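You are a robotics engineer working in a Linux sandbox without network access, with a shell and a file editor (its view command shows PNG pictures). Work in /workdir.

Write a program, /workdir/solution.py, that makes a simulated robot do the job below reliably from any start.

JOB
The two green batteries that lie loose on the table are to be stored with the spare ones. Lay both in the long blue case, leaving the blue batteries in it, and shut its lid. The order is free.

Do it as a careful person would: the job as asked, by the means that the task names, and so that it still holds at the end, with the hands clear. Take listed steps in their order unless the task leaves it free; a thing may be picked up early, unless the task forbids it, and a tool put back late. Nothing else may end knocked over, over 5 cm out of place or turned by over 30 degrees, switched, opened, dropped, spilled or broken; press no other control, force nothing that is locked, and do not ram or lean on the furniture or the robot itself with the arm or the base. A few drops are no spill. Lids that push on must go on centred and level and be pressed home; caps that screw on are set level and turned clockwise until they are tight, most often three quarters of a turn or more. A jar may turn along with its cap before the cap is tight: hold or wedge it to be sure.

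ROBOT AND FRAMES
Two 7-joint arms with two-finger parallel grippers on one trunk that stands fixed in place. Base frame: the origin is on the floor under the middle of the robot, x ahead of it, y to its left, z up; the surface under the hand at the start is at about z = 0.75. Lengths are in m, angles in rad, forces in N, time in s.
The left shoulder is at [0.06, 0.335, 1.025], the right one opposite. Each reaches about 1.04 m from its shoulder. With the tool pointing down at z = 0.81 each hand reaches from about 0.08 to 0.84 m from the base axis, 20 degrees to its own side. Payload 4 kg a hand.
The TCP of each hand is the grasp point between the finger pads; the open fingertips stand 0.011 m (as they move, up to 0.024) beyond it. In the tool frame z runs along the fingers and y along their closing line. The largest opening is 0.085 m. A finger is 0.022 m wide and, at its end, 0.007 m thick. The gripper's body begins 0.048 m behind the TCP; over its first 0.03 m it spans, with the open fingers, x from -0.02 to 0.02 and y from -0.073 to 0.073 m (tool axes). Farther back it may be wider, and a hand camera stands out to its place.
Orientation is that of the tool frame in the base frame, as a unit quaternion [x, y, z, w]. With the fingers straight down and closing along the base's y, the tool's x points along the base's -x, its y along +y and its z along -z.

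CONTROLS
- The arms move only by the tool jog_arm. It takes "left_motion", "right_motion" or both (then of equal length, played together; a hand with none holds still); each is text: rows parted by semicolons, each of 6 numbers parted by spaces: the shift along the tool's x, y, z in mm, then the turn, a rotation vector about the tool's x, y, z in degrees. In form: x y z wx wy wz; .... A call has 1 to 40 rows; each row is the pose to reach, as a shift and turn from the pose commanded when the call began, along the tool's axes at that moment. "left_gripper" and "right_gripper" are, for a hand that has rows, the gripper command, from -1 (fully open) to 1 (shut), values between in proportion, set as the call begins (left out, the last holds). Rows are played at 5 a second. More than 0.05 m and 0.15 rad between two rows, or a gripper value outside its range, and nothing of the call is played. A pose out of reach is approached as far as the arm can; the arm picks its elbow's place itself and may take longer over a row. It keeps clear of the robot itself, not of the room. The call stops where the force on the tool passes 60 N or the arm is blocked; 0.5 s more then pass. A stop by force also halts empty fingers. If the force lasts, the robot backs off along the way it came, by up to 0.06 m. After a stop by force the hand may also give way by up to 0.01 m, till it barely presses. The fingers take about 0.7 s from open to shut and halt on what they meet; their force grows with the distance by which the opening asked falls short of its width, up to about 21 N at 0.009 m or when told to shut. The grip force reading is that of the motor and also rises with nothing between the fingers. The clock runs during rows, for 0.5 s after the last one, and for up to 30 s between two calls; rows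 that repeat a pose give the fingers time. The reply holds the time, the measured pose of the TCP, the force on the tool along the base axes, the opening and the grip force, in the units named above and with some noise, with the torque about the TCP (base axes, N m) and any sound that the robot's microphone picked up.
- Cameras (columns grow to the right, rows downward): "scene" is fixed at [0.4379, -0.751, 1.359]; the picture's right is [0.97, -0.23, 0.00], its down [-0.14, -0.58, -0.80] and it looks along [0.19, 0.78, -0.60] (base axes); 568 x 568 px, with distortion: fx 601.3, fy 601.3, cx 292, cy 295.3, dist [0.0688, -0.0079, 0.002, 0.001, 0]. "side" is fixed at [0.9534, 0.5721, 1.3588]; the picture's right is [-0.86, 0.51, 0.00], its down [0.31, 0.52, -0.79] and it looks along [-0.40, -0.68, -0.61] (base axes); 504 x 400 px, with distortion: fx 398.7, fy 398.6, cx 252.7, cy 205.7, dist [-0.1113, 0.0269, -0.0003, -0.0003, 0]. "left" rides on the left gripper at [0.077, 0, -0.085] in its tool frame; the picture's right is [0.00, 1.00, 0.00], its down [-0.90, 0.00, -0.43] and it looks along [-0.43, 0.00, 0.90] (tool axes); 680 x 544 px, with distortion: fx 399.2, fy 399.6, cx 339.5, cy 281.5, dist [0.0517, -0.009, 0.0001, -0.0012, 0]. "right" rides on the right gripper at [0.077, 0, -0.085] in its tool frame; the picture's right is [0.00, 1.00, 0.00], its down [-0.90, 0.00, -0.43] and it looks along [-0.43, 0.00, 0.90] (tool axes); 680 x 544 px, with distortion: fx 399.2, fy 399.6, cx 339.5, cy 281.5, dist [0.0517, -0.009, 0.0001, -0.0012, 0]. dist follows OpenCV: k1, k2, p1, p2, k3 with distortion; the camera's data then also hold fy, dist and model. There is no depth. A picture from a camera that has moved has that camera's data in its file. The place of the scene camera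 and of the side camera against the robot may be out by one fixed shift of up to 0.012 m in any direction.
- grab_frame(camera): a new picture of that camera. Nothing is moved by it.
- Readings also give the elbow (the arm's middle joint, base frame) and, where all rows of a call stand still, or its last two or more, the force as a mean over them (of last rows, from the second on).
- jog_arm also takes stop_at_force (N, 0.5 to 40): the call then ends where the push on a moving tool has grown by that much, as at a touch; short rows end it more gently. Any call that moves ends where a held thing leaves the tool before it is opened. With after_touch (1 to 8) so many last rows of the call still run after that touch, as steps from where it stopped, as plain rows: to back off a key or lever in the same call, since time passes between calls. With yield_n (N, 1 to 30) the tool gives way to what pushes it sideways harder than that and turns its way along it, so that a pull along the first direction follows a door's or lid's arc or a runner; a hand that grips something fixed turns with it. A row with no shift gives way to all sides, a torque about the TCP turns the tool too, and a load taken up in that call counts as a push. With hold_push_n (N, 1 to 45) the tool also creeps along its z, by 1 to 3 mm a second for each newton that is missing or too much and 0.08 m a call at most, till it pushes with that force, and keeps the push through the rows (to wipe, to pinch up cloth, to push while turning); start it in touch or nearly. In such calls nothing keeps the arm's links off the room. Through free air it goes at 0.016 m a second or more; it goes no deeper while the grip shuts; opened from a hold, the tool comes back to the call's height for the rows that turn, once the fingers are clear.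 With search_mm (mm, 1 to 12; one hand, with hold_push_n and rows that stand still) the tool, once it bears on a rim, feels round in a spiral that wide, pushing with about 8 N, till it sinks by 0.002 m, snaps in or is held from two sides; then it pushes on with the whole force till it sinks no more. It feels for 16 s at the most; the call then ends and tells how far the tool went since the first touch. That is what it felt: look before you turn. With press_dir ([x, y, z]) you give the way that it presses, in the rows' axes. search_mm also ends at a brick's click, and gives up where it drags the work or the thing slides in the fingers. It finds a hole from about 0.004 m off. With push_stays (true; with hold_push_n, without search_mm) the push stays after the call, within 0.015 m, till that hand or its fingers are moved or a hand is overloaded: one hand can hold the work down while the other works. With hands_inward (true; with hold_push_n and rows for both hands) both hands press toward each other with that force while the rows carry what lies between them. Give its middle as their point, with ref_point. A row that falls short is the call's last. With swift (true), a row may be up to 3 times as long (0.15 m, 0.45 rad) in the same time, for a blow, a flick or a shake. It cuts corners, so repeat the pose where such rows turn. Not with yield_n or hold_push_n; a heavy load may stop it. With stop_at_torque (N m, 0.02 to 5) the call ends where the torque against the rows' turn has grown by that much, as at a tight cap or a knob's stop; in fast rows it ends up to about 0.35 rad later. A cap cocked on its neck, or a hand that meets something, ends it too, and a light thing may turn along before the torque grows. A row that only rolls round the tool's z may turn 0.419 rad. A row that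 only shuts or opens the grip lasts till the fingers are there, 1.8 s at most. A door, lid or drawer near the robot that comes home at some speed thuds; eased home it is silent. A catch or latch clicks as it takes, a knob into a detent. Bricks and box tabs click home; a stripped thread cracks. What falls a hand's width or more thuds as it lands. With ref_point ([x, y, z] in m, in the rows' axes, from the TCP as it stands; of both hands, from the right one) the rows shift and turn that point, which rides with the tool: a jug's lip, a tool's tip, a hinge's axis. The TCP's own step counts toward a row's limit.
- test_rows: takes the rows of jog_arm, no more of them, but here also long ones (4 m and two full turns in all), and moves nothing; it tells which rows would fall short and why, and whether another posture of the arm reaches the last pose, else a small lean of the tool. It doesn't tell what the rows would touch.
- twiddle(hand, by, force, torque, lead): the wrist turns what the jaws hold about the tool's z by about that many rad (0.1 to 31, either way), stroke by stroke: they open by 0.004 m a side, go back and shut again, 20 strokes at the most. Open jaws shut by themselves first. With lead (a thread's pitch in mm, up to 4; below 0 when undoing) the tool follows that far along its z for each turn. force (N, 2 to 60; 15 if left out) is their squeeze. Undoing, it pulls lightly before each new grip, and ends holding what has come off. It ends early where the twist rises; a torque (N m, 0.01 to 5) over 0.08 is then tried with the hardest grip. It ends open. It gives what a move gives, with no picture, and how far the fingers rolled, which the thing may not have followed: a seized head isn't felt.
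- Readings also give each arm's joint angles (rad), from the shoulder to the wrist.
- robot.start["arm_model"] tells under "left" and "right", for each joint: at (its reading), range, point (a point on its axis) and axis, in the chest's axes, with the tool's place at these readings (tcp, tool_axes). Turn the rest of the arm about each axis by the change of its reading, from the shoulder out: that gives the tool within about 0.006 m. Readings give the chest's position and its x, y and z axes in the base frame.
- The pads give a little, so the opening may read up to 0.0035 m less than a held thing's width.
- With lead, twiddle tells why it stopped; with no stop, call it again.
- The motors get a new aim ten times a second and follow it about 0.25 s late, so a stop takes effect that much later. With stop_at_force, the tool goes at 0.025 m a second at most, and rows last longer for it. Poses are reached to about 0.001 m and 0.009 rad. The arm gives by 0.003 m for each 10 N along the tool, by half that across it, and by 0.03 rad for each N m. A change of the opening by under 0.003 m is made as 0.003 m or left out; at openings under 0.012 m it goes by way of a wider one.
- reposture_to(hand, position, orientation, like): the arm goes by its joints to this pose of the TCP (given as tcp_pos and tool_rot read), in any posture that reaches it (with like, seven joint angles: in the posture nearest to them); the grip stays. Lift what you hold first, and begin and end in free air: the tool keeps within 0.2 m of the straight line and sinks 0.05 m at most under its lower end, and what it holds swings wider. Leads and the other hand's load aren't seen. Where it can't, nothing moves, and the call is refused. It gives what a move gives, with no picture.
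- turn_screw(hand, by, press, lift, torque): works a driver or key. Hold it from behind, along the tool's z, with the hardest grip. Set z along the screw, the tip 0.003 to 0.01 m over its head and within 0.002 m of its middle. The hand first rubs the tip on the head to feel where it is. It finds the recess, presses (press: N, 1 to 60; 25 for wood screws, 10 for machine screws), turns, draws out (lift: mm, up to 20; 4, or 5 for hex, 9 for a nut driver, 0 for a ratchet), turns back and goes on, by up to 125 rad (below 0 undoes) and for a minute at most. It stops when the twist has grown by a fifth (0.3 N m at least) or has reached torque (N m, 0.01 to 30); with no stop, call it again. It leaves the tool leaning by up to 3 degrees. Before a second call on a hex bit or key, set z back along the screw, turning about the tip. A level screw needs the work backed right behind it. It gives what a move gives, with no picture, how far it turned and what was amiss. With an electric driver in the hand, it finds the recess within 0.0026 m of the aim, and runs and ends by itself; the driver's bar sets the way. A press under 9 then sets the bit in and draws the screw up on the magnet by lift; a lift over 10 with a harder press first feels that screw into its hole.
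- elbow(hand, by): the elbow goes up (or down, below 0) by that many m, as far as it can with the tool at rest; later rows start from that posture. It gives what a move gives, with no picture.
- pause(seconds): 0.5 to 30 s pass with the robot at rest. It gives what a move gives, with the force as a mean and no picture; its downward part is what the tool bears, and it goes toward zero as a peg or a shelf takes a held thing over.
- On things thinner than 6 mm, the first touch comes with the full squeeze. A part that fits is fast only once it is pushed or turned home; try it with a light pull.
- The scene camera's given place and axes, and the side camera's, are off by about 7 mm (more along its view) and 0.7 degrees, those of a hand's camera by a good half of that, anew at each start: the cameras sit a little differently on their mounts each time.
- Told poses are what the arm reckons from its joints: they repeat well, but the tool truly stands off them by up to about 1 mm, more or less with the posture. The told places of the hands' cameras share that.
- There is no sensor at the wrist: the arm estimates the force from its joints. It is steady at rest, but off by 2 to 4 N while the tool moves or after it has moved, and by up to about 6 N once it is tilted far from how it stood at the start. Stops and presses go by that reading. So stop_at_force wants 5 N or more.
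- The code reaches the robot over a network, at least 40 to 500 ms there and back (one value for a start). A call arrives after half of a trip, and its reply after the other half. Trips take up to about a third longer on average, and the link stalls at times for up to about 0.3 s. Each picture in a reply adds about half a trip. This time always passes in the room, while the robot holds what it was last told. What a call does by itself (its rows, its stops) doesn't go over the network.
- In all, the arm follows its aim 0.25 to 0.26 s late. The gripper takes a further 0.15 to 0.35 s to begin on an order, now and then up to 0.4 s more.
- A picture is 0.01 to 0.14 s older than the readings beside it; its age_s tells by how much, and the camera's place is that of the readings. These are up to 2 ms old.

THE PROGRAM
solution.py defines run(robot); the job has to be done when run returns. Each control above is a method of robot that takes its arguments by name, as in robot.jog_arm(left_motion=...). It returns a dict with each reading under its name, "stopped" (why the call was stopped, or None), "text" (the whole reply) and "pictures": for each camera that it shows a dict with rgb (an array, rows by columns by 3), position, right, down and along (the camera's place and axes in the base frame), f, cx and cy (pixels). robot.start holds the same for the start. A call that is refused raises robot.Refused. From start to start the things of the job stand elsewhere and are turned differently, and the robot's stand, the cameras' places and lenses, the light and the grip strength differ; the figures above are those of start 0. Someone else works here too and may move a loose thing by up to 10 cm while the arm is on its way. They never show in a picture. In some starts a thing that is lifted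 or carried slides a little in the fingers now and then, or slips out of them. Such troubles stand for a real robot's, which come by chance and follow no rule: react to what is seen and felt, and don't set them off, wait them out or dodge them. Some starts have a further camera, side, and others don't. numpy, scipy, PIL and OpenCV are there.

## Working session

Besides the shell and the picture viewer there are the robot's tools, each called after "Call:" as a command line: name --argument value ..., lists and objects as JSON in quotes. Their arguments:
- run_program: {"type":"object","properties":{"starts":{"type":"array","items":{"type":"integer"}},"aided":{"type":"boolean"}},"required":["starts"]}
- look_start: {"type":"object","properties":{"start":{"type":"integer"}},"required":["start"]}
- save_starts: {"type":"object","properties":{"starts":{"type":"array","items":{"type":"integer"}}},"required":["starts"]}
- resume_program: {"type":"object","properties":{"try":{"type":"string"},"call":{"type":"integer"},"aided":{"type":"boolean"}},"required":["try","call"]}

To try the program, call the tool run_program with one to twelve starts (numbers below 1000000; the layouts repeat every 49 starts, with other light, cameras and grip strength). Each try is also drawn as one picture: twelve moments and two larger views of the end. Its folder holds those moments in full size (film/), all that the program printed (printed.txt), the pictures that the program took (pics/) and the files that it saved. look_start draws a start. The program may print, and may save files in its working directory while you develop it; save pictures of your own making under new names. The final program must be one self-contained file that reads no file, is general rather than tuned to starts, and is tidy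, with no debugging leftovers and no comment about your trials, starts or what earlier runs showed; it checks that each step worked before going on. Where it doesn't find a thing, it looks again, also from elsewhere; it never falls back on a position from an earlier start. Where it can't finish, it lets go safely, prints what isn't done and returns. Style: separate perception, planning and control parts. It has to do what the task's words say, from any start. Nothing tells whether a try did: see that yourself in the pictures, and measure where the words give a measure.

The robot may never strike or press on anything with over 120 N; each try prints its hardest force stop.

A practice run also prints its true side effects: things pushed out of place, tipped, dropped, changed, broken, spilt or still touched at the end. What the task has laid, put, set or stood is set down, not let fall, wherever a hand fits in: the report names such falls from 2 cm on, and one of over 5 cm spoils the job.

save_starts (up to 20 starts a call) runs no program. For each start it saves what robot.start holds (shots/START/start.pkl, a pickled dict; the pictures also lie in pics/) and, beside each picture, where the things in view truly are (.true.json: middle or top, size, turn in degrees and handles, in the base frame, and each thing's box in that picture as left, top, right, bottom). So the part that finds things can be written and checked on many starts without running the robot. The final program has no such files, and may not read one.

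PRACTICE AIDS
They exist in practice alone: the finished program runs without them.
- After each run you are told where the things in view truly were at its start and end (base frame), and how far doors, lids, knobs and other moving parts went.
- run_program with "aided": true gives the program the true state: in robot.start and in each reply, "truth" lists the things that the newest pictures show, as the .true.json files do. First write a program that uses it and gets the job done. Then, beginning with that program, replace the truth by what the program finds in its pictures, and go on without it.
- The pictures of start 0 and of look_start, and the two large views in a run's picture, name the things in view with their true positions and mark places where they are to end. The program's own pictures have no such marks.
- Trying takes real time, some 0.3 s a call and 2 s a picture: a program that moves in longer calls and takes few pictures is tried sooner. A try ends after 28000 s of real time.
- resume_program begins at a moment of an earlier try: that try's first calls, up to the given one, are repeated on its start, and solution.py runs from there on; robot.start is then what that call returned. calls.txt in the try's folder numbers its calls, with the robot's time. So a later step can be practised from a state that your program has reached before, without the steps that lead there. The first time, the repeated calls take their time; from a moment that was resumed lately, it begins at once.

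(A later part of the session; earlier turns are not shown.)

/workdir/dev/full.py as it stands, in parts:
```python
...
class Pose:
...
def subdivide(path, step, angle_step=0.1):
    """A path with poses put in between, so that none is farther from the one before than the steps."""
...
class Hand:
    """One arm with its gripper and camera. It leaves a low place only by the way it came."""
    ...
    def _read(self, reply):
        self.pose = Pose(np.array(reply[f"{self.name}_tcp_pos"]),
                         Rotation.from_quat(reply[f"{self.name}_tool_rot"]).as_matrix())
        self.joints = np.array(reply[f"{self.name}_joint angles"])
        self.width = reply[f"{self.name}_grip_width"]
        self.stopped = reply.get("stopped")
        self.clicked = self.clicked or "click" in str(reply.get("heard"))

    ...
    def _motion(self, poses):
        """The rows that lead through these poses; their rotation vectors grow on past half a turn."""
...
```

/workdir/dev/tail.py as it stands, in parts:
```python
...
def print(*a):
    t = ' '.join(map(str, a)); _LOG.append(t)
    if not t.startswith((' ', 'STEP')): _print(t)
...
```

View /workdir/pics/end026.png

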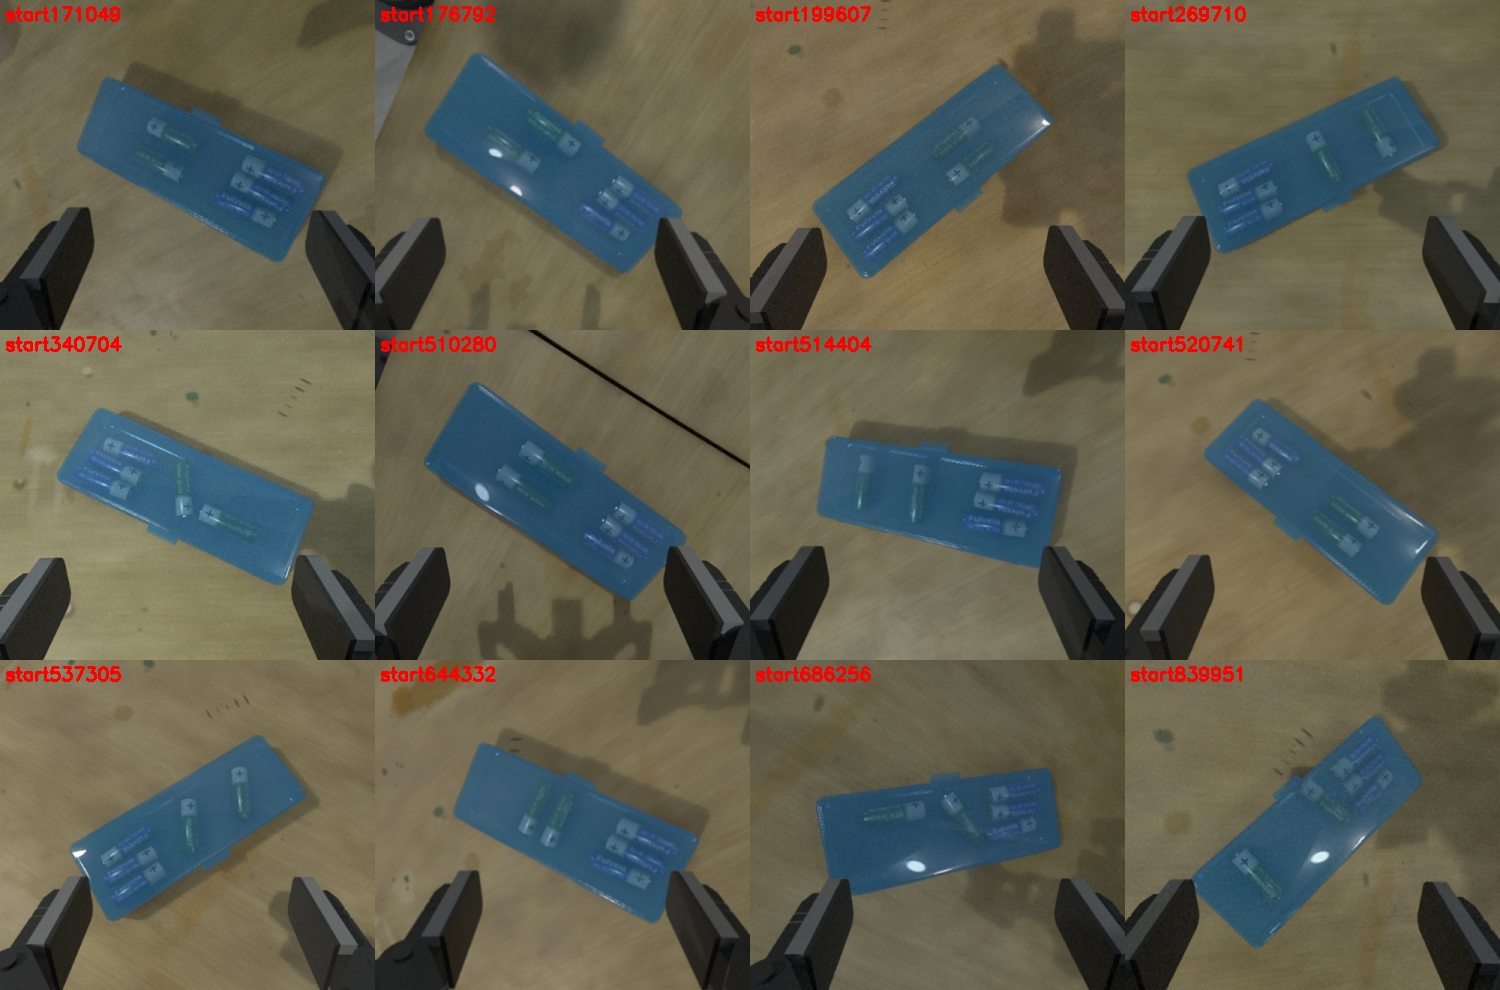

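View /workdir/pics/end027.png

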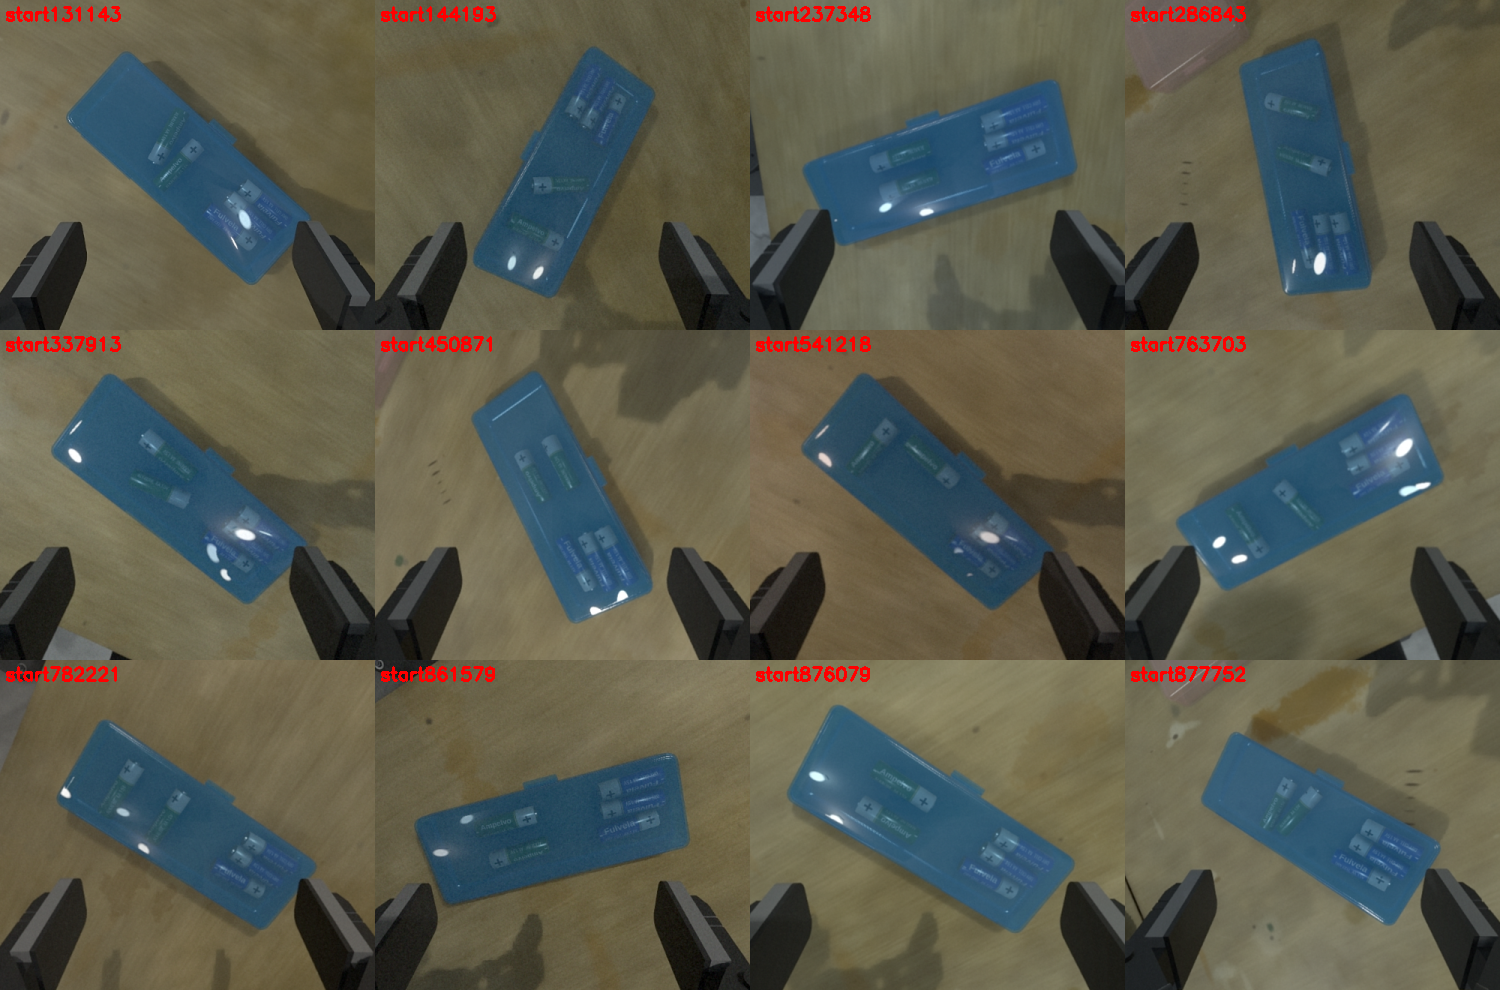

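```bash
cd /workdir && ls runs/026_start199607 runs/026_start199607/film runs/026_start199607/pics && grep -n "stopped on its way" -B25 -A10 solution.py
```

```text
runs/026_start199607:
calls.txt
film
film.png
pics
printed.txt
solution.py

runs/026_start199607/film:
00_0s.png
01_14s.png
02_27s.png
03_37s.png
04_54s.png
05_73s.png
06_85s.png
07_95s.png
08_109s.png
09_125s.png
10_157s.png
11_173s.png

runs/026_start199607/pics:
000_left.json
000_left.png
000_right.json
000_right.png
000_scene.json
000_scene.png
000_side.json
000_side.png
007_left.json
007_left.png
008_scene.json
008_scene.png
013_left.json
013_left.png
016_left.json
016_left.png
021_left.json
021_left.png
023_scene.json
023_scene.png
029_left.json
029_left.png
039_left.json
039_left.png
040_scene.json
040_scene.png
045_left.json
045_left.png
049_left.json
049_left.png
054_left.json
054_left.png
056_scene.json
056_scene.png
067_left.json
067_left.png
069_scene.json
069_scene.png
080_left.json
080_left.png
081_scene.json
081_scene.png
088_left.json
088_left.png
091_left.json
091_left.png
101_left.json
101_left.png
106_left.json
106_left.png
109_left.json
109_left.png
119_left.json
119_left.png
1179-            rows.append(" ".join(f"{value:.2f}" for value in (*change.position * 1000, *vector / DEG)))
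1180-        return {f"{self.name}_motion": "; ".join(rows)}
1181-
1182-    def can_follow(self, path):
1183-        """Whether the arm reaches every pose of a path from its present posture."""
1184-        poses = subdivide([self.commanded, *path], 0.12, 0.6)[1:]
1185-        with suppress(self.robot.Refused):
1186-            return not any("fall short" in key for key in self.robot.test_rows(**self._motion(poses)))
1187-        return False
1188-
1189-    def jog(self, path, opening=None, step=0.03, stop_at_force=None):
1190-        """Play a path in rows no longer than the step; False if something stopped it."""
1191-        poses = subdivide([self.commanded, *path], step)[1:]
1192-        options = {} if stop_at_force is None else {"stop_at_force": stop_at_force}
1193-        if opening is not None and self.load is None:
1194-            options[f"{self.name}_gripper"] = float(np.clip(1 - 2 * opening / FULL_OPENING, -1, 1))
1195-        for first in range(0, len(poses), 40):
1196-            batch = poses[first:first + 40]
1197-            if not self._settle(self.robot.jog_arm(**self._motion(batch), **options), batch[-1]):
1198-                return False
1199-        return True
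1200-
1201-    def follow(self, path, opening=None, step=0.03):
1202-        """Play a path through free air."""
1203-        if not self.jog(path, opening, step):
1204:            raise Fault(f"the {self.name} hand was stopped on its way")
1205-
1206-    def thread(self, path):
1207-        """Play a low path between things, and keep each leg of it as a part of the way back."""
1208-        for pose in path:
1209-            self.way_back.insert(0, self.commanded)
1210-            self.follow([pose], step=0.02)
1211-
1212-    def touch_down(self, move):
1213-        """Go slowly from just above a move's goal to the goal, or to a touch; how far short the hand stays."""
1214-        self.way_back = move.path[1::-1]
--
1226-
1227-    def release(self, opening):
1228-        self.load = None
1229-        self.grip(opening)
1230-
1231-    def holds(self, grip):
1232-        return grip.width - 0.005 < self.width < grip.width + 0.008
1233-
1234-    def swing(self, pose, posture):
1235-        """Go by the joints into a posture near the given one; if the robot refuses, lead the tool along that way."""
1236-        try:
1237-            reply = self.robot.reposture_to(hand=self.name, position=pose.position.tolist(), like=posture.tolist(),
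1238-                                            orientation=Rotation.from_matrix(pose.axes).as_quat().tolist())
1239-        except self.robot.Refused:
1240-            way = [self.arm.forward(joints)[0] for joints in np.linspace(self.joints, posture, 12)[1:-1]]
1241-            self.follow([self.arm.raised(station, TRANSIT_Z) for station in way] + [pose])
1242-        else:
1243-            if not self._settle(reply, pose):
1244-                raise Fault(f"the {self.name} hand was stopped in its swing")
1245-
1246-    def rise(self, z):
1247-        """Go up to this height, or as near to it as the joints allow."""
1248-        self.back_out()
1249-        if self.commanded.position[2] < z - 0.002:
1250-            if not self.jog([self.arm.raised(self.commanded, z)]) and self.stopped:
1251:                raise Fault(f"the {self.name} hand was stopped on its way up")
1252-
1253-    def travel(self, move, opening=None):
1254-        """Go over everything on the table to the start of a move."""
1255-        start = move.path[0]
1256-        self.rise(HOVER_Z)
1257-        if np.abs(move.posture - self.joints).max() > 0.5:
1258-            self.rise(TRANSIT_Z)
1259-            self.swing(self.arm.raised(start, TRANSIT_Z), move.posture)
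1260-        self.follow([start], opening)
1261-
--
1546-        return next((way for way in ways if hand.can_follow(way + onward)), None)
1547-
1548-    def lay_down(self, hand):
1549-        """Lay the held battery in the case, or else on a bare place of the table."""
1550-        load = hand.load
1551-        hand.back_out(keep=1)
1552-        self.note_load(hand)
1553-        move, into_case = self.choose_laying(hand)
1554-        if move is None:
1555-            self.put_back(hand)
1556-            raise Fault("there is no place to lay the battery")
1557-
1558-        def measure(move):
1559-            before = load.battery
1560-            view = self.note_load(hand)
1561-            x, y, z = move.path[-1].axes @ (before.centre - load.battery.centre)
1562-            slide = Pose(np.array([x, y, max(z, 0.0)]))
1563-            return slide @ self.note_case(view) if into_case else slide
1564-
1565-        low_way = self.choose_low_way(hand, move)
1566-        self.check_case_stands()
1567-        move = self.home_in(move, measure, low_way=low_way)
1568-        if move is None:
1569-            return
1570-        if hand.touch_down(move) > min(0.007 + 0.005 * load.setbacks, LONGEST_DROP):
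1571:            raise Fault("the battery was stopped on its way down")
1572-        hand.release(move.opening)
1573-        if into_case:
1574-            self.inspected = False
1575-        else:
1576-            self.world.relays += 1
1577-            self.world.loose.insert(0, load.battery.carried_by(move.path[-1]))
1578-        hand.back_out()
1579-
1580-    def put_back(self, hand):
1581-        """Set the held battery down where it was taken up."""
```

View /workdir/runs/026_start199607/film.png

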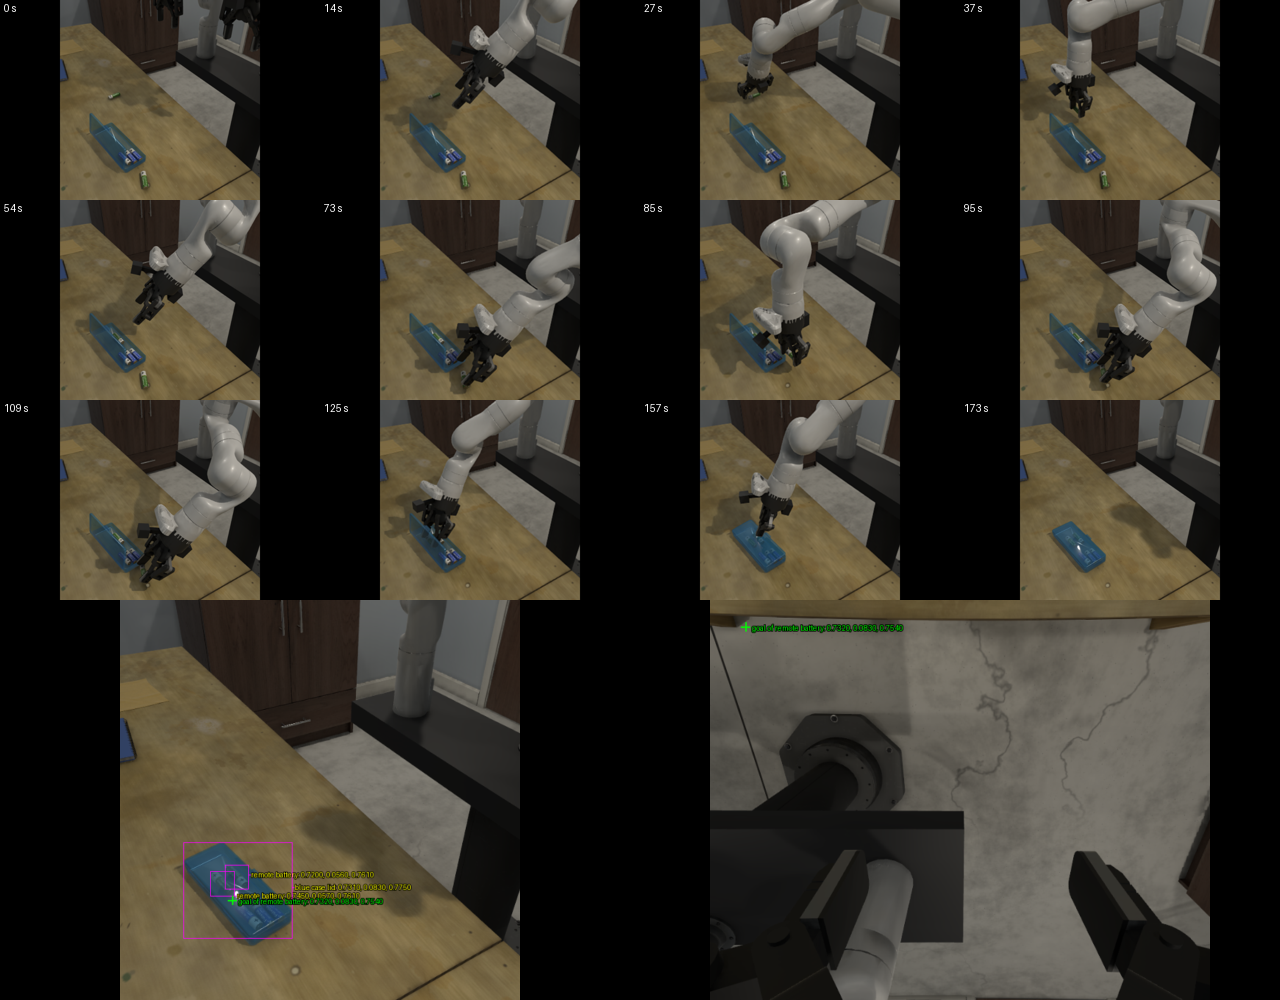

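```bash
cd /workdir && cat build.sh && sed -n 1130,1180p solution.py && sed -n 1440,1640p solution.py
```

```text
#!/bin/bash
cd /workdir
cat dev/p1_geometry.py dev/p2_perception.py dev/p3_planning.py dev/p4_control.py dev/p5_job.py > dev/full.py
if [ "$1" = final ]; then cp dev/full.py solution.py; else cat dev/full.py dev/tail.py > solution.py; fi
python -c "import solution" && wc -l solution.py

class Fault(Exception):
    """A step did not work as planned."""


@dataclass
class Load:
    """A battery between the fingers, in the tool frame."""
    transfer: Transfer
    battery: Battery
    setbacks: int = 0


class Hand:
    """One arm with its gripper and camera. It leaves a low place only by the way it came."""

    def __init__(self, robot, name):
        self.robot, self.name, self.arm = robot, name, Arm(robot.start, name)
        self.mount_error, self.mount_quality = find_mount_error(robot.start["pictures"][name])
        self.parked = self.clicked = False
        self.way_back = []
        self.load = None
        self._read(robot.start)
        self.commanded = self.pose

    def _read(self, reply):
        self.pose = Pose(np.array(reply[f"{self.name}_tcp_pos"]),
                         Rotation.from_quat(reply[f"{self.name}_tool_rot"]).as_matrix())
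        self.joints = np.array(reply[f"{self.name}_joint angles"])
        self.width = reply[f"{self.name}_grip_width"]
        self.stopped = reply.get("stopped")
        self.clicked = self.clicked or "click" in str(reply.get("heard"))

    def _settle(self, reply, goal):
        """Take in the reply to a move; whether the move ran to its end."""
        self._read(reply)
        self.parked = False
        complete = not self.stopped and not any("out of reach" in key for key in reply)
        self.commanded = goal if complete else self.pose
        return complete

    def _motion(self, poses):
        """The rows that lead through these poses; their rotation vectors grow on past half a turn."""
        rows, vector = [], np.zeros(3)
        for pose in poses:
            change = self.commanded.inverse() @ pose
            before, vector = vector, rotation_vector(change.axes)
            if np.linalg.norm(vector - before) > np.pi:
                vector -= 2 * np.pi * unit(vector)
            rows.append(" ".join(f"{value:.2f}" for value in (*change.position * 1000, *vector / DEG)))
        return {f"{self.name}_motion": "; ".join(rows)}
        hand.load.battery = find_held(view, hand.pose, hand.load.battery, self.world.case)
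        return view

    def inspect_case(self):
        """Look into the case from close by: where it stands, how far it is open and what lies in it."""
        world = self.world
        before = world.case.frame
        move = plan_view(self.arms, before.position, case=world.case)
        if move is None:
            raise Fault("no hand can look into the case")
        view = self.view_from(move)
        self.note_case(view, free_lid=True)
        self.inspected = before.gap(world.case.frame)[0] < 0.03
        if self.inspected and world.case.lid > 60 * DEG:
            world.spares = find_spares(view, world.case) or world.spares
            world.stored = [battery.carried_by(world.case.frame.inverse())
                            for battery in self.note_batteries(view, over_case=True) if world.in_tray(battery)]

    # ---- moving things

    def corrected(self, move, change):
        """The move after a change of its target, or None for a new plan; each new plan in a row allows more."""
        move = move.carried_by(change, 0.005 + 0.002 * self.new_plans)
        self.new_plans += move is None
        return move

    def home_in(self, move, measure, opening=None, low_way=None):
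        """Go to just above the goal of a move and follow the changes measured on the way; None for a new plan."""
        hand = self.use(move.arm)
        if low_way:
            hand.thread(low_way)
        else:
            hand.travel(move, opening)
            move = self.corrected(move, measure(move))
            if move is None:
                return None
            hand.follow(move.path[:1])
            hand.thread(move.path[1:2])
        hand.way_back = move.path[:1]
        move = self.corrected(move, measure(move))
        if move is not None:
            self.new_plans = 0
        return move

    def fetch(self, battery):
        """Take a loose battery up, or first open the lid wider if the way into the case is narrow."""
        world = self.world
        self.check_case_stands()
        can_widen = world.case.lid < LID_WIDE - 6 * DEG and self.widenings < MOST_WIDENINGS
        transfer = plan_transfer(self.arms, world, battery, EASY_LAYING_COST if can_widen else np.inf)
        if transfer is not None:
            self.take_up(battery, transfer)
        elif can_widen:
            self.widen_lid()
        else:
            world.loose.remove(battery)
            raise Fault("no hand can bring that battery into the case")

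    def take_up(self, battery, transfer):
        """Take a battery up, unless a closer look calls for a new plan."""
        world, hand, grip = self.world, self.hands[transfer.pick.arm.name], transfer.grip
        confirmed = []

        def measure(_):
            nonlocal battery
            before = battery
            confirmed.extend(self.note_batteries(hand.look(), world.case.covers(before.centre)))
            battery = min(world.loose, key=lambda other: np.linalg.norm(other.centre - before.centre), default=None)
            if battery not in confirmed:
                world.loose = [other for other in world.loose if other is not before]
                raise Fault("the battery is not where it was")
            world.loose.sort(key=lambda other: other is not battery)
            return battery.change_from(before)

        move = self.home_in(transfer.pick, measure, transfer.pick.opening)
        if move is None:
            return
        if hand.touch_down(move) > 0.004:
            raise Fault("the fingers met something on their way down")
        hand.grip(0.0)
        if not hand.holds(grip):
            hand.grip(move.opening)
            raise Fault("the fingers did not close on the battery")
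        world.loose.remove(battery)
        hand.load = Load(replace(transfer, pick=move), grip.held().pointing(battery.axis @ hand.pose.axes))

    def choose_laying(self, hand):
        """A move to lay the held battery down, and whether it leads into the case rather than onto the table."""
        world, load, transfer = self.world, hand.load, hand.load.transfer
        plan = partial(plan_laying, hand.arm, transfer.grip, load.battery, world)
        if transfer.successor is None and (hand.arm, transfer.grip) not in world.failed_grips:
            move = plan(places_in_case(world), transfer.laying_limit) if load.setbacks < MOST_LAYINGS else None
            if move is not None:
                return move, True
            world.failed_grips.add((hand.arm, transfer.grip))
        anyone = [(each.arm, GRIPS[0]) for each in self.hands.values()]
        places = places_on_table(world, anyone if transfer.successor is None else [transfer.successor])
        return plan(places) or plan(places, longest_drop=BATTERY_LENGTH), False

    def choose_low_way(self, hand, move):
        """A low way that the arm can follow, if need be by swinging its elbow; None to go over the lid instead."""
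        if not self.located or hand.load.setbacks >= MOST_LOW_CARRIES:
            return None
        ways = sorted(plan_low_ways(move, hand.commanded, hand.load.battery.surface_points(), self.world),
                      key=lambda way: hand.arm.margin(hand.joints, subdivide([hand.commanded, *way], 0.05, 0.3)) < 0)
        onward = move.path[::-1] + [hand.arm.raised(move.path[0], TRANSIT_Z)]
        return next((way for way in ways if hand.can_follow(way + onward)), None)

    def lay_down(self, hand):
        """Lay the held battery in the case, or else on a bare place of the table."""
        load = hand.load
        hand.back_out(keep=1)
        self.note_load(hand)
        move, into_case = self.choose_laying(hand)
        if move is None:
            self.put_back(hand)
            raise Fault("there is no place to lay the battery")

        def measure(move):
            before = load.battery
            view = self.note_load(hand)
            x, y, z = move.path[-1].axes @ (before.centre - load.battery.centre)
            slide = Pose(np.array([x, y, max(z, 0.0)]))
            return slide @ self.note_case(view) if into_case else slide

        low_way = self.choose_low_way(hand, move)
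        self.check_case_stands()
        move = self.home_in(move, measure, low_way=low_way)
        if move is None:
            return
        if hand.touch_down(move) > min(0.007 + 0.005 * load.setbacks, LONGEST_DROP):
            raise Fault("the battery was stopped on its way down")
        hand.release(move.opening)
        if into_case:
            self.inspected = False
        else:
            self.world.relays += 1
            self.world.loose.insert(0, load.battery.carried_by(move.path[-1]))
        hand.back_out()

    def put_back(self, hand):
        """Set the held battery down where it was taken up."""
        pick = hand.load.transfer.pick
        hand.travel(pick)
        hand.thread(pick.path[1:2])
        hand.touch_down(pick)
        hand.release(pick.opening)
        hand.back_out()

    def reach_lid(self, angle):
        """Bring shut fingers next to the lid; the hand, and the arc by which it pushes the lid to this angle."""
        for _ in range(4):
            move = plan_push(self.arms, self.world, angle)
            if move is None:
                break
            hand = self.hands[move.arm.name]
            move = self.home_in(move, lambda _: self.note_case(hand.look()), 0.0)
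            if move is not None:
                self.inspected = False
                hand.touch_down(move)
                hand.way_back = move.path[::-1]
                return hand, lid_arc(self.world.case, move.path[-1], angle)
        raise Fault("no hand can reach the lid")

    def widen_lid(self):
        self.widenings += 1
        hand, arc = self.reach_lid(LID_WIDE)
        hand.jog(arc, step=0.004, stop_at_force=10)
        hand.back_out()

    def shut_lid(self):
        """Push the lid down and press it, harder at each try, till its catch clicks."""
        hand, arc = self.reach_lid(0.0)
        hand.way_back, hand.clicked = [], False
        hand.jog(arc[:-1], step=0.005, stop_at_force=10)
        hand.jog([arc[-1].shifted(-(0.004 + 0.003 * self.presses) * Z)], step=0.0015,
                 stop_at_force=12 + 8 * self.presses)
        self.latched = self.latched or hand.clicked
        self.presses += 1
        hand.rise(HOVER_Z)

    def withdraw(self):
        """Let go of what is held, and take both hands away."""
        for hand in sorted(self.hands.values(), key=lambda hand: hand.load is None):
            with suppress(Fault, self.robot.Refused):
                if hand.load:
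                    self.put_back(hand)
                hand.park()

    def report(self):
        missing = BATTERIES - len(self.world.stored)
        if missing > 0:
            print(f"Not done: {missing} of the green batteries could not be seen to lie in the case.")
        if not self.shut:
            print("Not done: the lid could not be heard and seen to be shut.")
        if self.shut and missing <= 0:
            print("Done: both green batteries lie in the case and its lid is shut.")


def run(robot):
    Job(robot).run()
```

```bash
cd /workdir && cp solution.py dev/final_tested.py && cat > solution.py <<'EOF'
def run(robot):
    print(robot.start.get("stopped"))
    print(robot.start["text"])
EOF
```

```text
(no output)
```

Call:
resume_program --try "026_start199607" --call 50

```text
start 199607: the program ran to its end; ended at 87 s after 0 calls; force stops 0; side effects: remote cell is still touched; picture: runs/028_start199607/film.png
truly, at the start (base frame, m): remote battery middle [0.641, -0.186, 0.757], turned 6.0 degrees; blue case top [0.732, 0.083, 0.754], turned -81.0 degrees; remote battery middle [0.717, 0.233, 0.757], turned -109.0 degrees; blue case lid middle [0.768, 0.089, 0.809], turned to 79.9 degrees (shut 0.0, open 95.0); new battery middle [0.701, 0.145, 0.761], turned -79.0 degrees; new battery middle [0.718, 0.145, 0.761], turned -82.0 degrees; blue case middle [0.732, 0.083, 0.76], turned -81.0 degrees
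truly, at the end (base frame, m): remote battery middle [0.72, 0.056, 0.761], turned 99.0 degrees; blue case top [0.732, 0.083, 0.754], turned -81.0 degrees; remote battery middle [0.746, 0.055, 0.79], turned -81.0 degrees; blue case lid middle [0.768, 0.089, 0.809], turned to 79.9 degrees (shut 0.0, open 95.0); blue case middle [0.732, 0.083, 0.76], turned -81.0 degrees; new battery middle [0.735, 0.142, 0.761], turned 103.0 degrees; new battery middle [0.718, 0.145, 0.761], turned -82.0 degrees; new battery middle [0.701, 0.145, 0.761], turned -79.0 degrees; pink case lid middle [1.051, -0.041, 0.777], turned to -0.0 degrees (shut 0.0, open 95.0); pink case middle [1.052, -0.041, 0.761], turned -94.0 degrees; plush bee middle [0.917, 0.417, 0.778]
truly, parts that move: blue case lid turns from 0 (shut) to 95 (open) degrees: 79.9 at the start, 79.9 to 79.9 on the way, 79.9 at the end; pink case lid turns from 0 (shut) to 95 (open) degrees: -0 at the start, -0 to -0 on the way, -0 at the end
None
t: 86.7
left_tcp_pos: [0.7434, 0.0544, 0.8076]
left_tool_rot: [0.963, 0.078, 0.259, -0.023]
left_force: [0.3, -0.7, -0.5]
left_torque: [-0.15, 0.17, -0.09]
left_grip_width: 0.0503
left_grasp_force: 40.1
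left_joint angles: [0.358, 1.025, -0.34, 1.176, 0.965, 0.749, -1.304]
left_elbow: [0.3982, 0.21, 1.245]
right_tcp_pos: [0.32, -0.46, 1.0548]
right_tool_rot: [1.0, -0.001, 0.0, 0.0]
right_force: [0.2, 0.5, 0.5]
right_torque: [-0.07, 0.05, -0.05]
right_grip_width: 0.0851
right_grasp_force: 0.0
right_joint angles: [-0.305, -0.035, 0.157, 1.866, 0.007, 1.311, 0.459]
right_elbow: [0.0451, -0.331, 1.4449]
left joints allow a turn about the tool's z of: [4.363, -2.967]
chest position: [0.0, -0.0002, 1.0247]
chest axes: [[1.0, 0.0, 0.0], [0.0, 1.0, 0.0], [0.0, 0.0, 1.0]]
```

Call:
resume_program --try "026_start199607" --call 51

```text
start 199607: the program ran to its end; ended at 89 s after 0 calls; force stops 0; side effects: remote cell is still touched; picture: runs/029_start199607/film.png
truly, at the start (base frame, m): remote battery middle [0.641, -0.186, 0.757], turned 6.0 degrees; blue case top [0.732, 0.083, 0.754], turned -81.0 degrees; remote battery middle [0.717, 0.233, 0.757], turned -109.0 degrees; blue case lid middle [0.768, 0.089, 0.809], turned to 79.9 degrees (shut 0.0, open 95.0); new battery middle [0.701, 0.145, 0.761], turned -79.0 degrees; new battery middle [0.718, 0.145, 0.761], turned -82.0 degrees; blue case middle [0.732, 0.083, 0.76], turned -81.0 degrees
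truly, at the end (base frame, m): remote battery middle [0.72, 0.056, 0.761], turned 99.0 degrees; blue case top [0.732, 0.083, 0.754], turned -81.0 degrees; remote battery middle [0.686, 0.174, 0.784], turned -81.0 degrees; blue case lid middle [0.768, 0.089, 0.809], turned to 79.9 degrees (shut 0.0, open 95.0); new battery middle [0.701, 0.145, 0.761], turned -79.0 degrees; new battery middle [0.718, 0.145, 0.761], turned -82.0 degrees; new battery middle [0.735, 0.142, 0.761], turned 103.0 degrees; blue case middle [0.732, 0.083, 0.76], turned -81.0 degrees; pink case lid middle [1.051, -0.041, 0.777], turned to -0.0 degrees (shut 0.0, open 95.0); pink case middle [1.052, -0.041, 0.761], turned -94.0 degrees
truly, parts that move: blue case lid turns from 0 (shut) to 95 (open) degrees: 79.9 at the start, 79.9 to 79.9 on the way, 79.9 at the end; pink case lid turns from 0 (shut) to 95 (open) degrees: -0 at the start, -0 to -0 on the way, -0 at the end
None
t: 89.2
left_tcp_pos: [0.6914, 0.1742, 0.8044]
left_tool_rot: [0.996, 0.083, 0.044, -0.005]
left_force: [-0.8, -0.8, -0.3]
left_torque: [0.17, 0.03, -0.05]
left_grip_width: 0.0503
left_grasp_force: 40.1
left_joint angles: [0.005, 1.063, -0.616, 1.07, 0.653, 1.107, -0.784]
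left_elbow: [0.4262, 0.334, 1.233]
right_tcp_pos: [0.32, -0.46, 1.0548]
right_tool_rot: [1.0, -0.001, 0.0, 0.0]
right_force: [0.1, 0.6, 1.1]
right_torque: [-0.13, -0.01, -0.06]
right_grip_width: 0.0851
right_grasp_force: 0.0
right_joint angles: [-0.305, -0.035, 0.157, 1.866, 0.005, 1.311, 0.459]
right_elbow: [0.0451, -0.331, 1.4449]
left joints allow a turn about the tool's z of: [4.014, -3.142]
chest position: [0.0, -0.0002, 1.0247]
chest axes: [[1.0, 0.0, 0.0], [0.0, 1.0, 0.0], [0.0, 0.0, 1.0]]
```

```bash
cd /workdir && cat dev/tail.py && ./build.sh && cmp dev/full.py dev/final_tested.py && echo parts-unchanged
```

```text
# ---- development logging (not part of the final program)
import pickle as _pk, time as _time, traceback as _tb
_SH = []
_LOG = []
_print = print
def print(*a):
    t = ' '.join(map(str, a)); _LOG.append(t)
    if not t.startswith((' ', 'STEP')): _print(t)
_PLAIN = run


class _Proxy:
    def __init__(s, robot):
        s.r = robot; s.start = robot.start; s.Refused = robot.Refused; s.n = 0; s.last = robot.start

    def __getattr__(s, name):
        def call(**kw):
            s.n += 1
            try:
                r = getattr(s.r, name)(**kw)
            except Exception as e:
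                print(f'  #{s.n} {name} REFUSED {e}'); raise
            if name == 'grab_frame':
                _SH.append((kw['camera'], r['pictures'][kw['camera']], r.get('truth'), s.last.get(kw['camera'] + '_grip_width')))
                t = ' '.join(f"{x['name'][:6]}{x.get('centre', x.get('top'))}y{x.get('yaw', x.get('now'))}" for x in r.get('truth') or [] if x['name'].startswith(('remote battery', 'blue case')) and 'top' not in x and x.get('centre', [0])[0] < 1.05)
                print(f'  #{s.n} shot {len(_SH) - 1} {kw["camera"]} {t}')
            elif name == 'test_rows':
                print(f'  #{s.n} test_rows', r['text'][:200])
            else:
                s.last = r
                h = kw.get('hand') or ('left' if 'left_motion' in kw else 'right')
                extra = {k: v for k, v in r.items() if not (k.startswith(('left_', 'right_', 'chest')) or 'allow' in k or k in ('t', 'text', 'truth', 'pictures', 'stopped'))}
                print(f"  #{s.n} t{r['t']} {name[:4]} {h[0]} {r[h + '_tcp_pos']} F{r[h + '_force']} w{r[h + '_grip_width']} q{np.round(r[h + '_joint angles'], 1).tolist()} {r['stopped'] or ''} {extra or ''}")
            return r
        return call


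def _wrap(name, show):
    f = globals()[name]
    def g(*a, **k):
        t0 = _time.process_time(); r = f(*a, **k); print(f' {name}: {show(r, *a)} ({_time.process_time() - t0:.1f}s)'); return r
    globals()[name] = g


def _mv(m):
    return m and f"{m.arm.name} cost {m.cost:.1f} goal {m.path[-1].position.round(4)} tilt {np.degrees(np.arccos(-m.path[-1].axes[2, 2])):.0f} reach {m.arm.reach(m.path[-1].axes, m.path[-1].position):.3f}"


def _bt(b):
    return f"{b.centre.round(4)} y{bearing(b.axis) / DEG:.0f}"


def _cs(c):
    return c and f"{c.x:.4f} {c.y:.4f} y{c.yaw / DEG:.1f} lid {c.lid / DEG:.1f}"


_wrap('plan_transfer', lambda r, *a: r and f"pitch {r.grip.pitch / DEG:.0f} ends {r.grip.by_ends} over {r.grip.overhang} limit {r.laying_limit:.1f} {_mv(r.pick)}")
_wrap('plan_push', lambda r, *a: _mv(r))
_wrap('find_batteries', lambda r, *a: [f"{_bt(b)} m{m:.2f}" for b, m in r])
_wrap('find_held', lambda r, v, tool, e, c: f"{(r.centre * 1000).round(1)} {r.axis.round(2)} world {_bt(r.carried_by(tool))}")
_wrap('find_case', lambda r, *a: _cs(r))
_st = Job.step
def _step(self):
    print(f'STEP stored {len(self.world.stored)} loose {[_bt(b) for b in self.world.loose]} inspected {self.inspected} carrier {self.carrier and self.carrier.name}'); return _st(self)
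Job.step = _step
_nc = Job.note_case
def _note_case(self, view, *a, **k):
    r = _nc(self, view, *a, **k); print(' note_case', _cs(self.world.case), f'm{case_match(view, self.world.case, True):.2f}'); return r
Job.note_case = _note_case
_hi = Job.home_in
def _home_in(self, move, *a, **k):
    print(' home_in', _mv(move), 'LOW' if k.get('low_way') else 'HIGHCARRY' if 'low_way' in k else ''); return _hi(self, move, *a, **k)
Job.home_in = _home_in
_sm = CaseWatch.sees_a_move
def _sees(self, view, lid):
    print(f' watch {self._stray(view, lid):.3f} usual {self.usual:.3f}'); return _sm(self, view, lid)
CaseWatch.sees_a_move = _sees


def run(robot):
    try:
        _PLAIN(_Proxy(robot))
    except Exception:
        print(_tb.format_exc())
    _pk.dump(_SH, open('shots.pkl', 'wb'))
    _pk.dump(robot.start, open('start.pkl', 'wb'))
    print(' cpu', _time.process_time())
    open('log.txt', 'w').write('\n'.join(_LOG) + '\n')
1730 solution.py
parts-unchanged
```

Call:
run_program --starts '[199607]'

```text
start 199607: the program ran to its end; ended at 151 s after 82 calls; force stops 0; side effects: none; picture: runs/030_start199607/film.png
truly, at the start (base frame, m): remote battery middle [0.641, -0.186, 0.757], turned 6.0 degrees; blue case top [0.732, 0.083, 0.754], turned -81.0 degrees; remote battery middle [0.717, 0.233, 0.757], turned -109.0 degrees; blue case lid middle [0.768, 0.089, 0.809], turned to 79.9 degrees (shut 0.0, open 95.0); new battery middle [0.701, 0.145, 0.761], turned -79.0 degrees; new battery middle [0.718, 0.145, 0.761], turned -82.0 degrees; blue case middle [0.732, 0.083, 0.76], turned -81.0 degrees
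truly, at the end (base frame, m): remote battery middle [0.722, 0.058, 0.761], turned 100.0 degrees; blue case top [0.732, 0.083, 0.754], turned -81.0 degrees; remote battery middle [0.745, 0.057, 0.761], turned -80.0 degrees; blue case lid middle [0.731, 0.083, 0.775], turned to -0.0 degrees (shut 0.0, open 95.0)
truly, parts that move: blue case lid turns from 0 (shut) to 95 (open) degrees: 79.9 at the start, -0 to 79.9 on the way, -0 at the end; pink case lid turns from 0 (shut) to 95 (open) degrees: -0 at the start, -0 to -0 on the way, -0 at the end
Done: both green batteries lie in the case and its lid is shut.
```

```bash
cd /workdir && ./build.sh final && cmp solution.py dev/final_tested.py && echo restored && cut -c1-230 runs/030_start199607/log.txt | sed -n 55,125p
```

```text
1640 solution.py
restored
 find_batteries: ['[0.7231 0.0573 0.761 ] y101 m1.00'] (0.1s)
STEP stored 1 loose ['[0.7143 0.2291 0.757 ] y-107'] inspected True carrier None
  #33 shot 8 scene 
 watch 0.010 usual 0.004
 plan_transfer: pitch 39 ends True over 0.0 limit 4.5 left cost 2.7 goal [0.7086 0.2309 0.7745] tilt 39 reach 0.464 (2.8s)
 home_in left cost 2.7 goal [0.7086 0.2309 0.7745] tilt 39 reach 0.464 
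  #34 t58.6 jog_ l [0.6691, 0.12, 0.9494] F[-0.4, -1.9, 0.7] w0.0851 q[0.4, 0.5, 0.2, 1.8, -1.0, 0.3, 1.2]  
  #35 t68.2 repo l [0.6499, 0.2489, 0.9507] F[0.5, -2.7, 0.3] w0.0851 q[0.2, 0.4, 0.2, 1.9, 2.1, -0.3, -1.9]  
  #36 t69.5 jog_ l [0.6498, 0.2485, 0.9] F[-0.1, -1.1, 1.4] w0.0699 q[-0.1, 0.5, -0.2, 1.9, 1.7, -0.0, -1.5]  
  #37 shot 9 left 
 find_batteries: ['[0.7178 0.2307 0.757 ] y-109 m1.00', '[0.7231 0.0573 0.761 ] y100 m0.90'] (0.1s)
STEP stored 1 loose ['[0.7178 0.2307 0.757 ] y-109'] inspected True carrier None
  #38 shot 10 scene 
 watch 0.012 usual 0.004
 plan_transfer: pitch 39 ends True over 0.0 limit 4.5 left cost 2.3 goal [0.7121 0.2326 0.7745] tilt 39 reach 0.469 (2.9s)
 home_in left cost 2.3 goal [0.7121 0.2326 0.7745] tilt 39 reach 0.469 
  #39 t74.2 jog_ l [0.6493, 0.2491, 0.9508] F[1.1, -2.1, 0.9] w0.0699 q[0.2, 0.4, 0.3, 1.9, 2.0, -0.3, -1.9]  
  #40 t84.2 repo l [0.6543, 0.2528, 0.9499] F[0.1, -1.5, 1.4] w0.0699 q[0.2, 0.4, 0.2, 1.9, -1.0, 0.3, 1.2]  
  #41 t85.3 jog_ l [0.6549, 0.2527, 0.9002] F[-0.8, -2.1, 1.0] w0.0699 q[-0.1, 0.6, -0.2, 1.9, -1.4, 0.1, 1.7]  
  #42 shot 11 left 
 find_batteries: ['[0.7181 0.2302 0.757 ] y-110 m1.00', '[0.7232 0.0576 0.761 ] y100 m0.92'] (0.1s)
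  #43 t86.3 jog_ l [0.6549, 0.2528, 0.9003] F[0.4, -1.2, 1.8] w0.0699 q[-0.1, 0.6, -0.2, 1.9, -1.4, 0.1, 1.7]  
  #44 t88.2 jog_ l [0.7127, 0.2321, 0.8029] F[-0.4, -2.3, 2.5] w0.0699 q[-0.3, 1.0, -0.7, 1.8, -1.1, -0.3, 1.6]  
  #45 shot 12 left 
 find_batteries: ['[0.7172 0.2302 0.757 ] y-109 m1.00'] (0.0s)
  #46 t91.2 jog_ l [0.7117, 0.232, 0.7743] F[-0.2, -1.1, 0.7] w0.0699 q[-0.4, 1.0, -0.7, 1.8, -1.0, -0.4, 1.5]  
  #47 t93.1 jog_ l [0.7116, 0.232, 0.7743] F[-0.2, -1.1, 0.7] w0.0503 q[-0.4, 1.0, -0.7, 1.8, -1.0, -0.4, 1.5]  
STEP stored 1 loose [] inspected True carrier left
  #48 t94.0 jog_ l [0.7117, 0.2321, 0.8035] F[0.3, -1.5, 0.8] w0.0503 q[-0.3, 1.0, -0.7, 1.8, -1.1, -0.3, 1.6]  
  #49 shot 13 left 
 find_held: [-6.1  0.  17.4] [0. 1. 0.] world [0.7176 0.2301 0.7861] y-109 (0.1s)
  #50 test_rows every row is in reach
  #51 shot 14 scene 
 watch 0.014 usual 0.004
 home_in left cost 1.5 goal [0.7435 0.055  0.7797] tilt 30 reach 0.610 LOW
  #52 t97.8 jog_ l [0.6794, 0.2002, 0.8062] F[-1.0, 1.5, 0.3] w0.0503 q[-0.1, 1.2, -0.9, 1.0, -2.3, -1.3, 2.8]  
  #53 t99.0 jog_ l [0.6802, 0.2, 0.8074] F[0.6, 1.0, 0.0] w0.0503 q[-0.1, 1.1, -0.9, 1.0, -2.3, -1.3, 2.6]  
  #54 t100.1 jog_ l [0.6799, 0.2002, 0.8069] F[-1.7, 1.8, 0.0] w0.0503 q[-0.1, 1.1, -0.8, 1.0, -2.4, -1.3, 2.4]  
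  #55 t102.3 jog_ l [0.7434, 0.0552, 0.807] F[0.6, -0.7, 1.0] w0.0503 q[0.3, 1.1, -0.6, 1.2, -2.0, -0.9, 1.8]  
  #56 shot 15 left 
 find_held: [-5.9  0.  17.4] [0. 1. 0.] world [0.747  0.0558 0.789 ] y-81 (0.1s)
 note_case 0.7324 0.0827 y279.5 lid 78.6 m0.98
  #57 t105.3 jog_ l [0.7421, 0.0558, 0.7815] F[0.9, -1.9, 3.5] w0.0503 q[0.3, 1.1, -0.5, 1.2, -1.9, -0.8, 1.7]  
  #58 t106.5 jog_ l [0.7412, 0.0565, 0.7796] F[0.2, -1.5, 0.4] w0.058 q[0.3, 1.1, -0.5, 1.2, -1.9, -0.8, 1.7]  
  #59 t107.5 jog_ l [0.7417, 0.0564, 0.8074] F[0.8, -0.8, 2.3] w0.058 q[0.3, 1.1, -0.6, 1.2, -2.0, -0.9, 1.7]  
  #60 t109.4 jog_ l [0.6957, 0.0481, 0.8998] F[-0.4, -2.0, 0.4] w0.058 q[0.3, 0.9, -0.6, 1.3, -2.1, -1.0, 1.8]  
STEP stored 1 loose [] inspected False carrier None
  #61 t110.5 jog_ l [0.6953, 0.0483, 0.9507] F[2.2, -0.4, 1.1] w0.058 q[0.2, 0.8, -0.7, 1.2, -2.1, -1.1, 1.9]  
  #62 t115.3 repo l [0.6689, 0.1197, 0.9501] F[0.8, -0.8, 1.9] w0.058 q[0.4, 0.5, 0.2, 1.8, -1.0, 0.3, 1.2]  
  #63 t116.8 jog_ l [0.6698, 0.1194, 0.8995] F[-0.1, 0.4, 1.1] w0.0851 q[0.2, 0.6, -0.1, 1.8, -1.2, 0.2, 1.4]  
  #64 shot 16 left 
 note_case 0.7342 0.0817 y279.4 lid 78.6 m0.99
 find_batteries: ['[0.7464 0.055  0.761 ] y-80 m1.00', '[0.7229 0.0573 0.761 ] y101 m1.00'] (0.1s)
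STEP stored 2 loose [] inspected True carrier None
 plan_push: left cost 0.5 goal [0.7872 0.0903 0.8621] tilt 24 reach 0.651 (0.1s)
 home_in left cost 0.5 goal [0.7872 0.0903 0.8621] tilt 24 reach 0.651 
  #65 t118.4 jog_ l [0.6688, 0.1192, 0.9495] F[0.0, -1.8, 1.0] w0.0851 q[0.4, 0.5, 0.2, 1.8, -1.0, 0.3, 1.2]  
  #66 t122.4 repo l [0.7831, 0.0919, 0.9496] F[0.7, 0.4, 2.8] w0.0851 q[0.3, 0.9, -0.0, 0.9, -0.0, 1.0, 0.1]  
  #67 t123.8 jog_ l [0.7836, 0.0917, 0.9003] F[0.2, -0.1, 1.7] w0.0 q[0.3, 0.9, -0.0, 0.9, -0.0, 0.9, 0.1]  
  #68 shot 17 left 
 note_case 0.7329 0.0822 y279.9 lid 78.6 m0.98
  #69 t125.0 jog_ l [0.7822, 0.0929, 0.8995] F[-0.5, -0.4, 1.4] w0.0 q[0.3, 0.9, -0.0, 1.0, -0.0, 0.8, 0.1]  
  #70 t125.8 jog_ l [0.786, 0.091, 0.8904] F[0.5, -0.9, 1.5] w0.0 q[0.3, 0.9, -0.0, 0.9, -0.0, 0.8, 0.1]  
  #71 shot 18 left 
 note_case 0.7329 0.0827 y279.5 lid 78.6 m0.98
  #72 t128.7 jog_ l [0.7861, 0.0912, 0.8616] F[1.0, -1.3, 0.2] w0.0 q[0.3, 1.0, -0.0, 1.0, -0.0, 0.8, 0.1]  
  #73 t135.1 jog_ l [0.7116, 0.0743, 0.8097] F[0.8, 1.1, 1.3] w0.0 q[0.4, 0.9, 0.0, 1.3, 0.0, 0.5, -0.0]  
  #74 t137.1 jog_ l [0.7113, 0.0733, 0.8027] F[-1.3, 0.0, 4.3] w0.0 q[0.4, 0.9, 0.0, 1.4, 0.0, 0.5, -0.0]  {'heard': 'click'}
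  #75 t138.5 jog_ l [0.7107, 0.0737, 0.8994] F[-1.8, 0.5, 0.2] w0.0 q[0.4, 0.8, 0.0, 1.3, 0.0, 0.7, -0.0]  
STEP stored 2 loose [] inspected False carrier None
  #76 t139.5 jog_ l [0.7102, 0.0739, 0.9502] F[-1.3, -2.1, 0.2] w0.0 q[0.4, 0.7, 0.0, 1.2, 0.0, 0.8, -0.0]  
```

```bash
cd /workdir && cat dev/full.py > solution.py && cat >> solution.py <<'EOF'


def run(robot):
    print("BEFORE", robot.start["text"])
    hand = Hand.__new__(Hand)
    hand.robot, hand.name, hand.clicked, hand.load = robot, "left", False, True
    hand._read(robot.start)
    hand.commanded = hand.pose
    goal = Pose(np.array([0.7434, 0.0544, 0.8076]), Rotation.from_quat([0.963, 0.078, 0.259, -0.023]).as_matrix())
    poses = subdivide([hand.commanded, goal], 0.02)[1:]
    print("TEST", robot.test_rows(**hand._motion(poses))["text"])
    reply = robot.jog_arm(**hand._motion(poses))
    print("AFTER", reply["stopped"], reply["text"])
EOF
```

```text
(no output)
```

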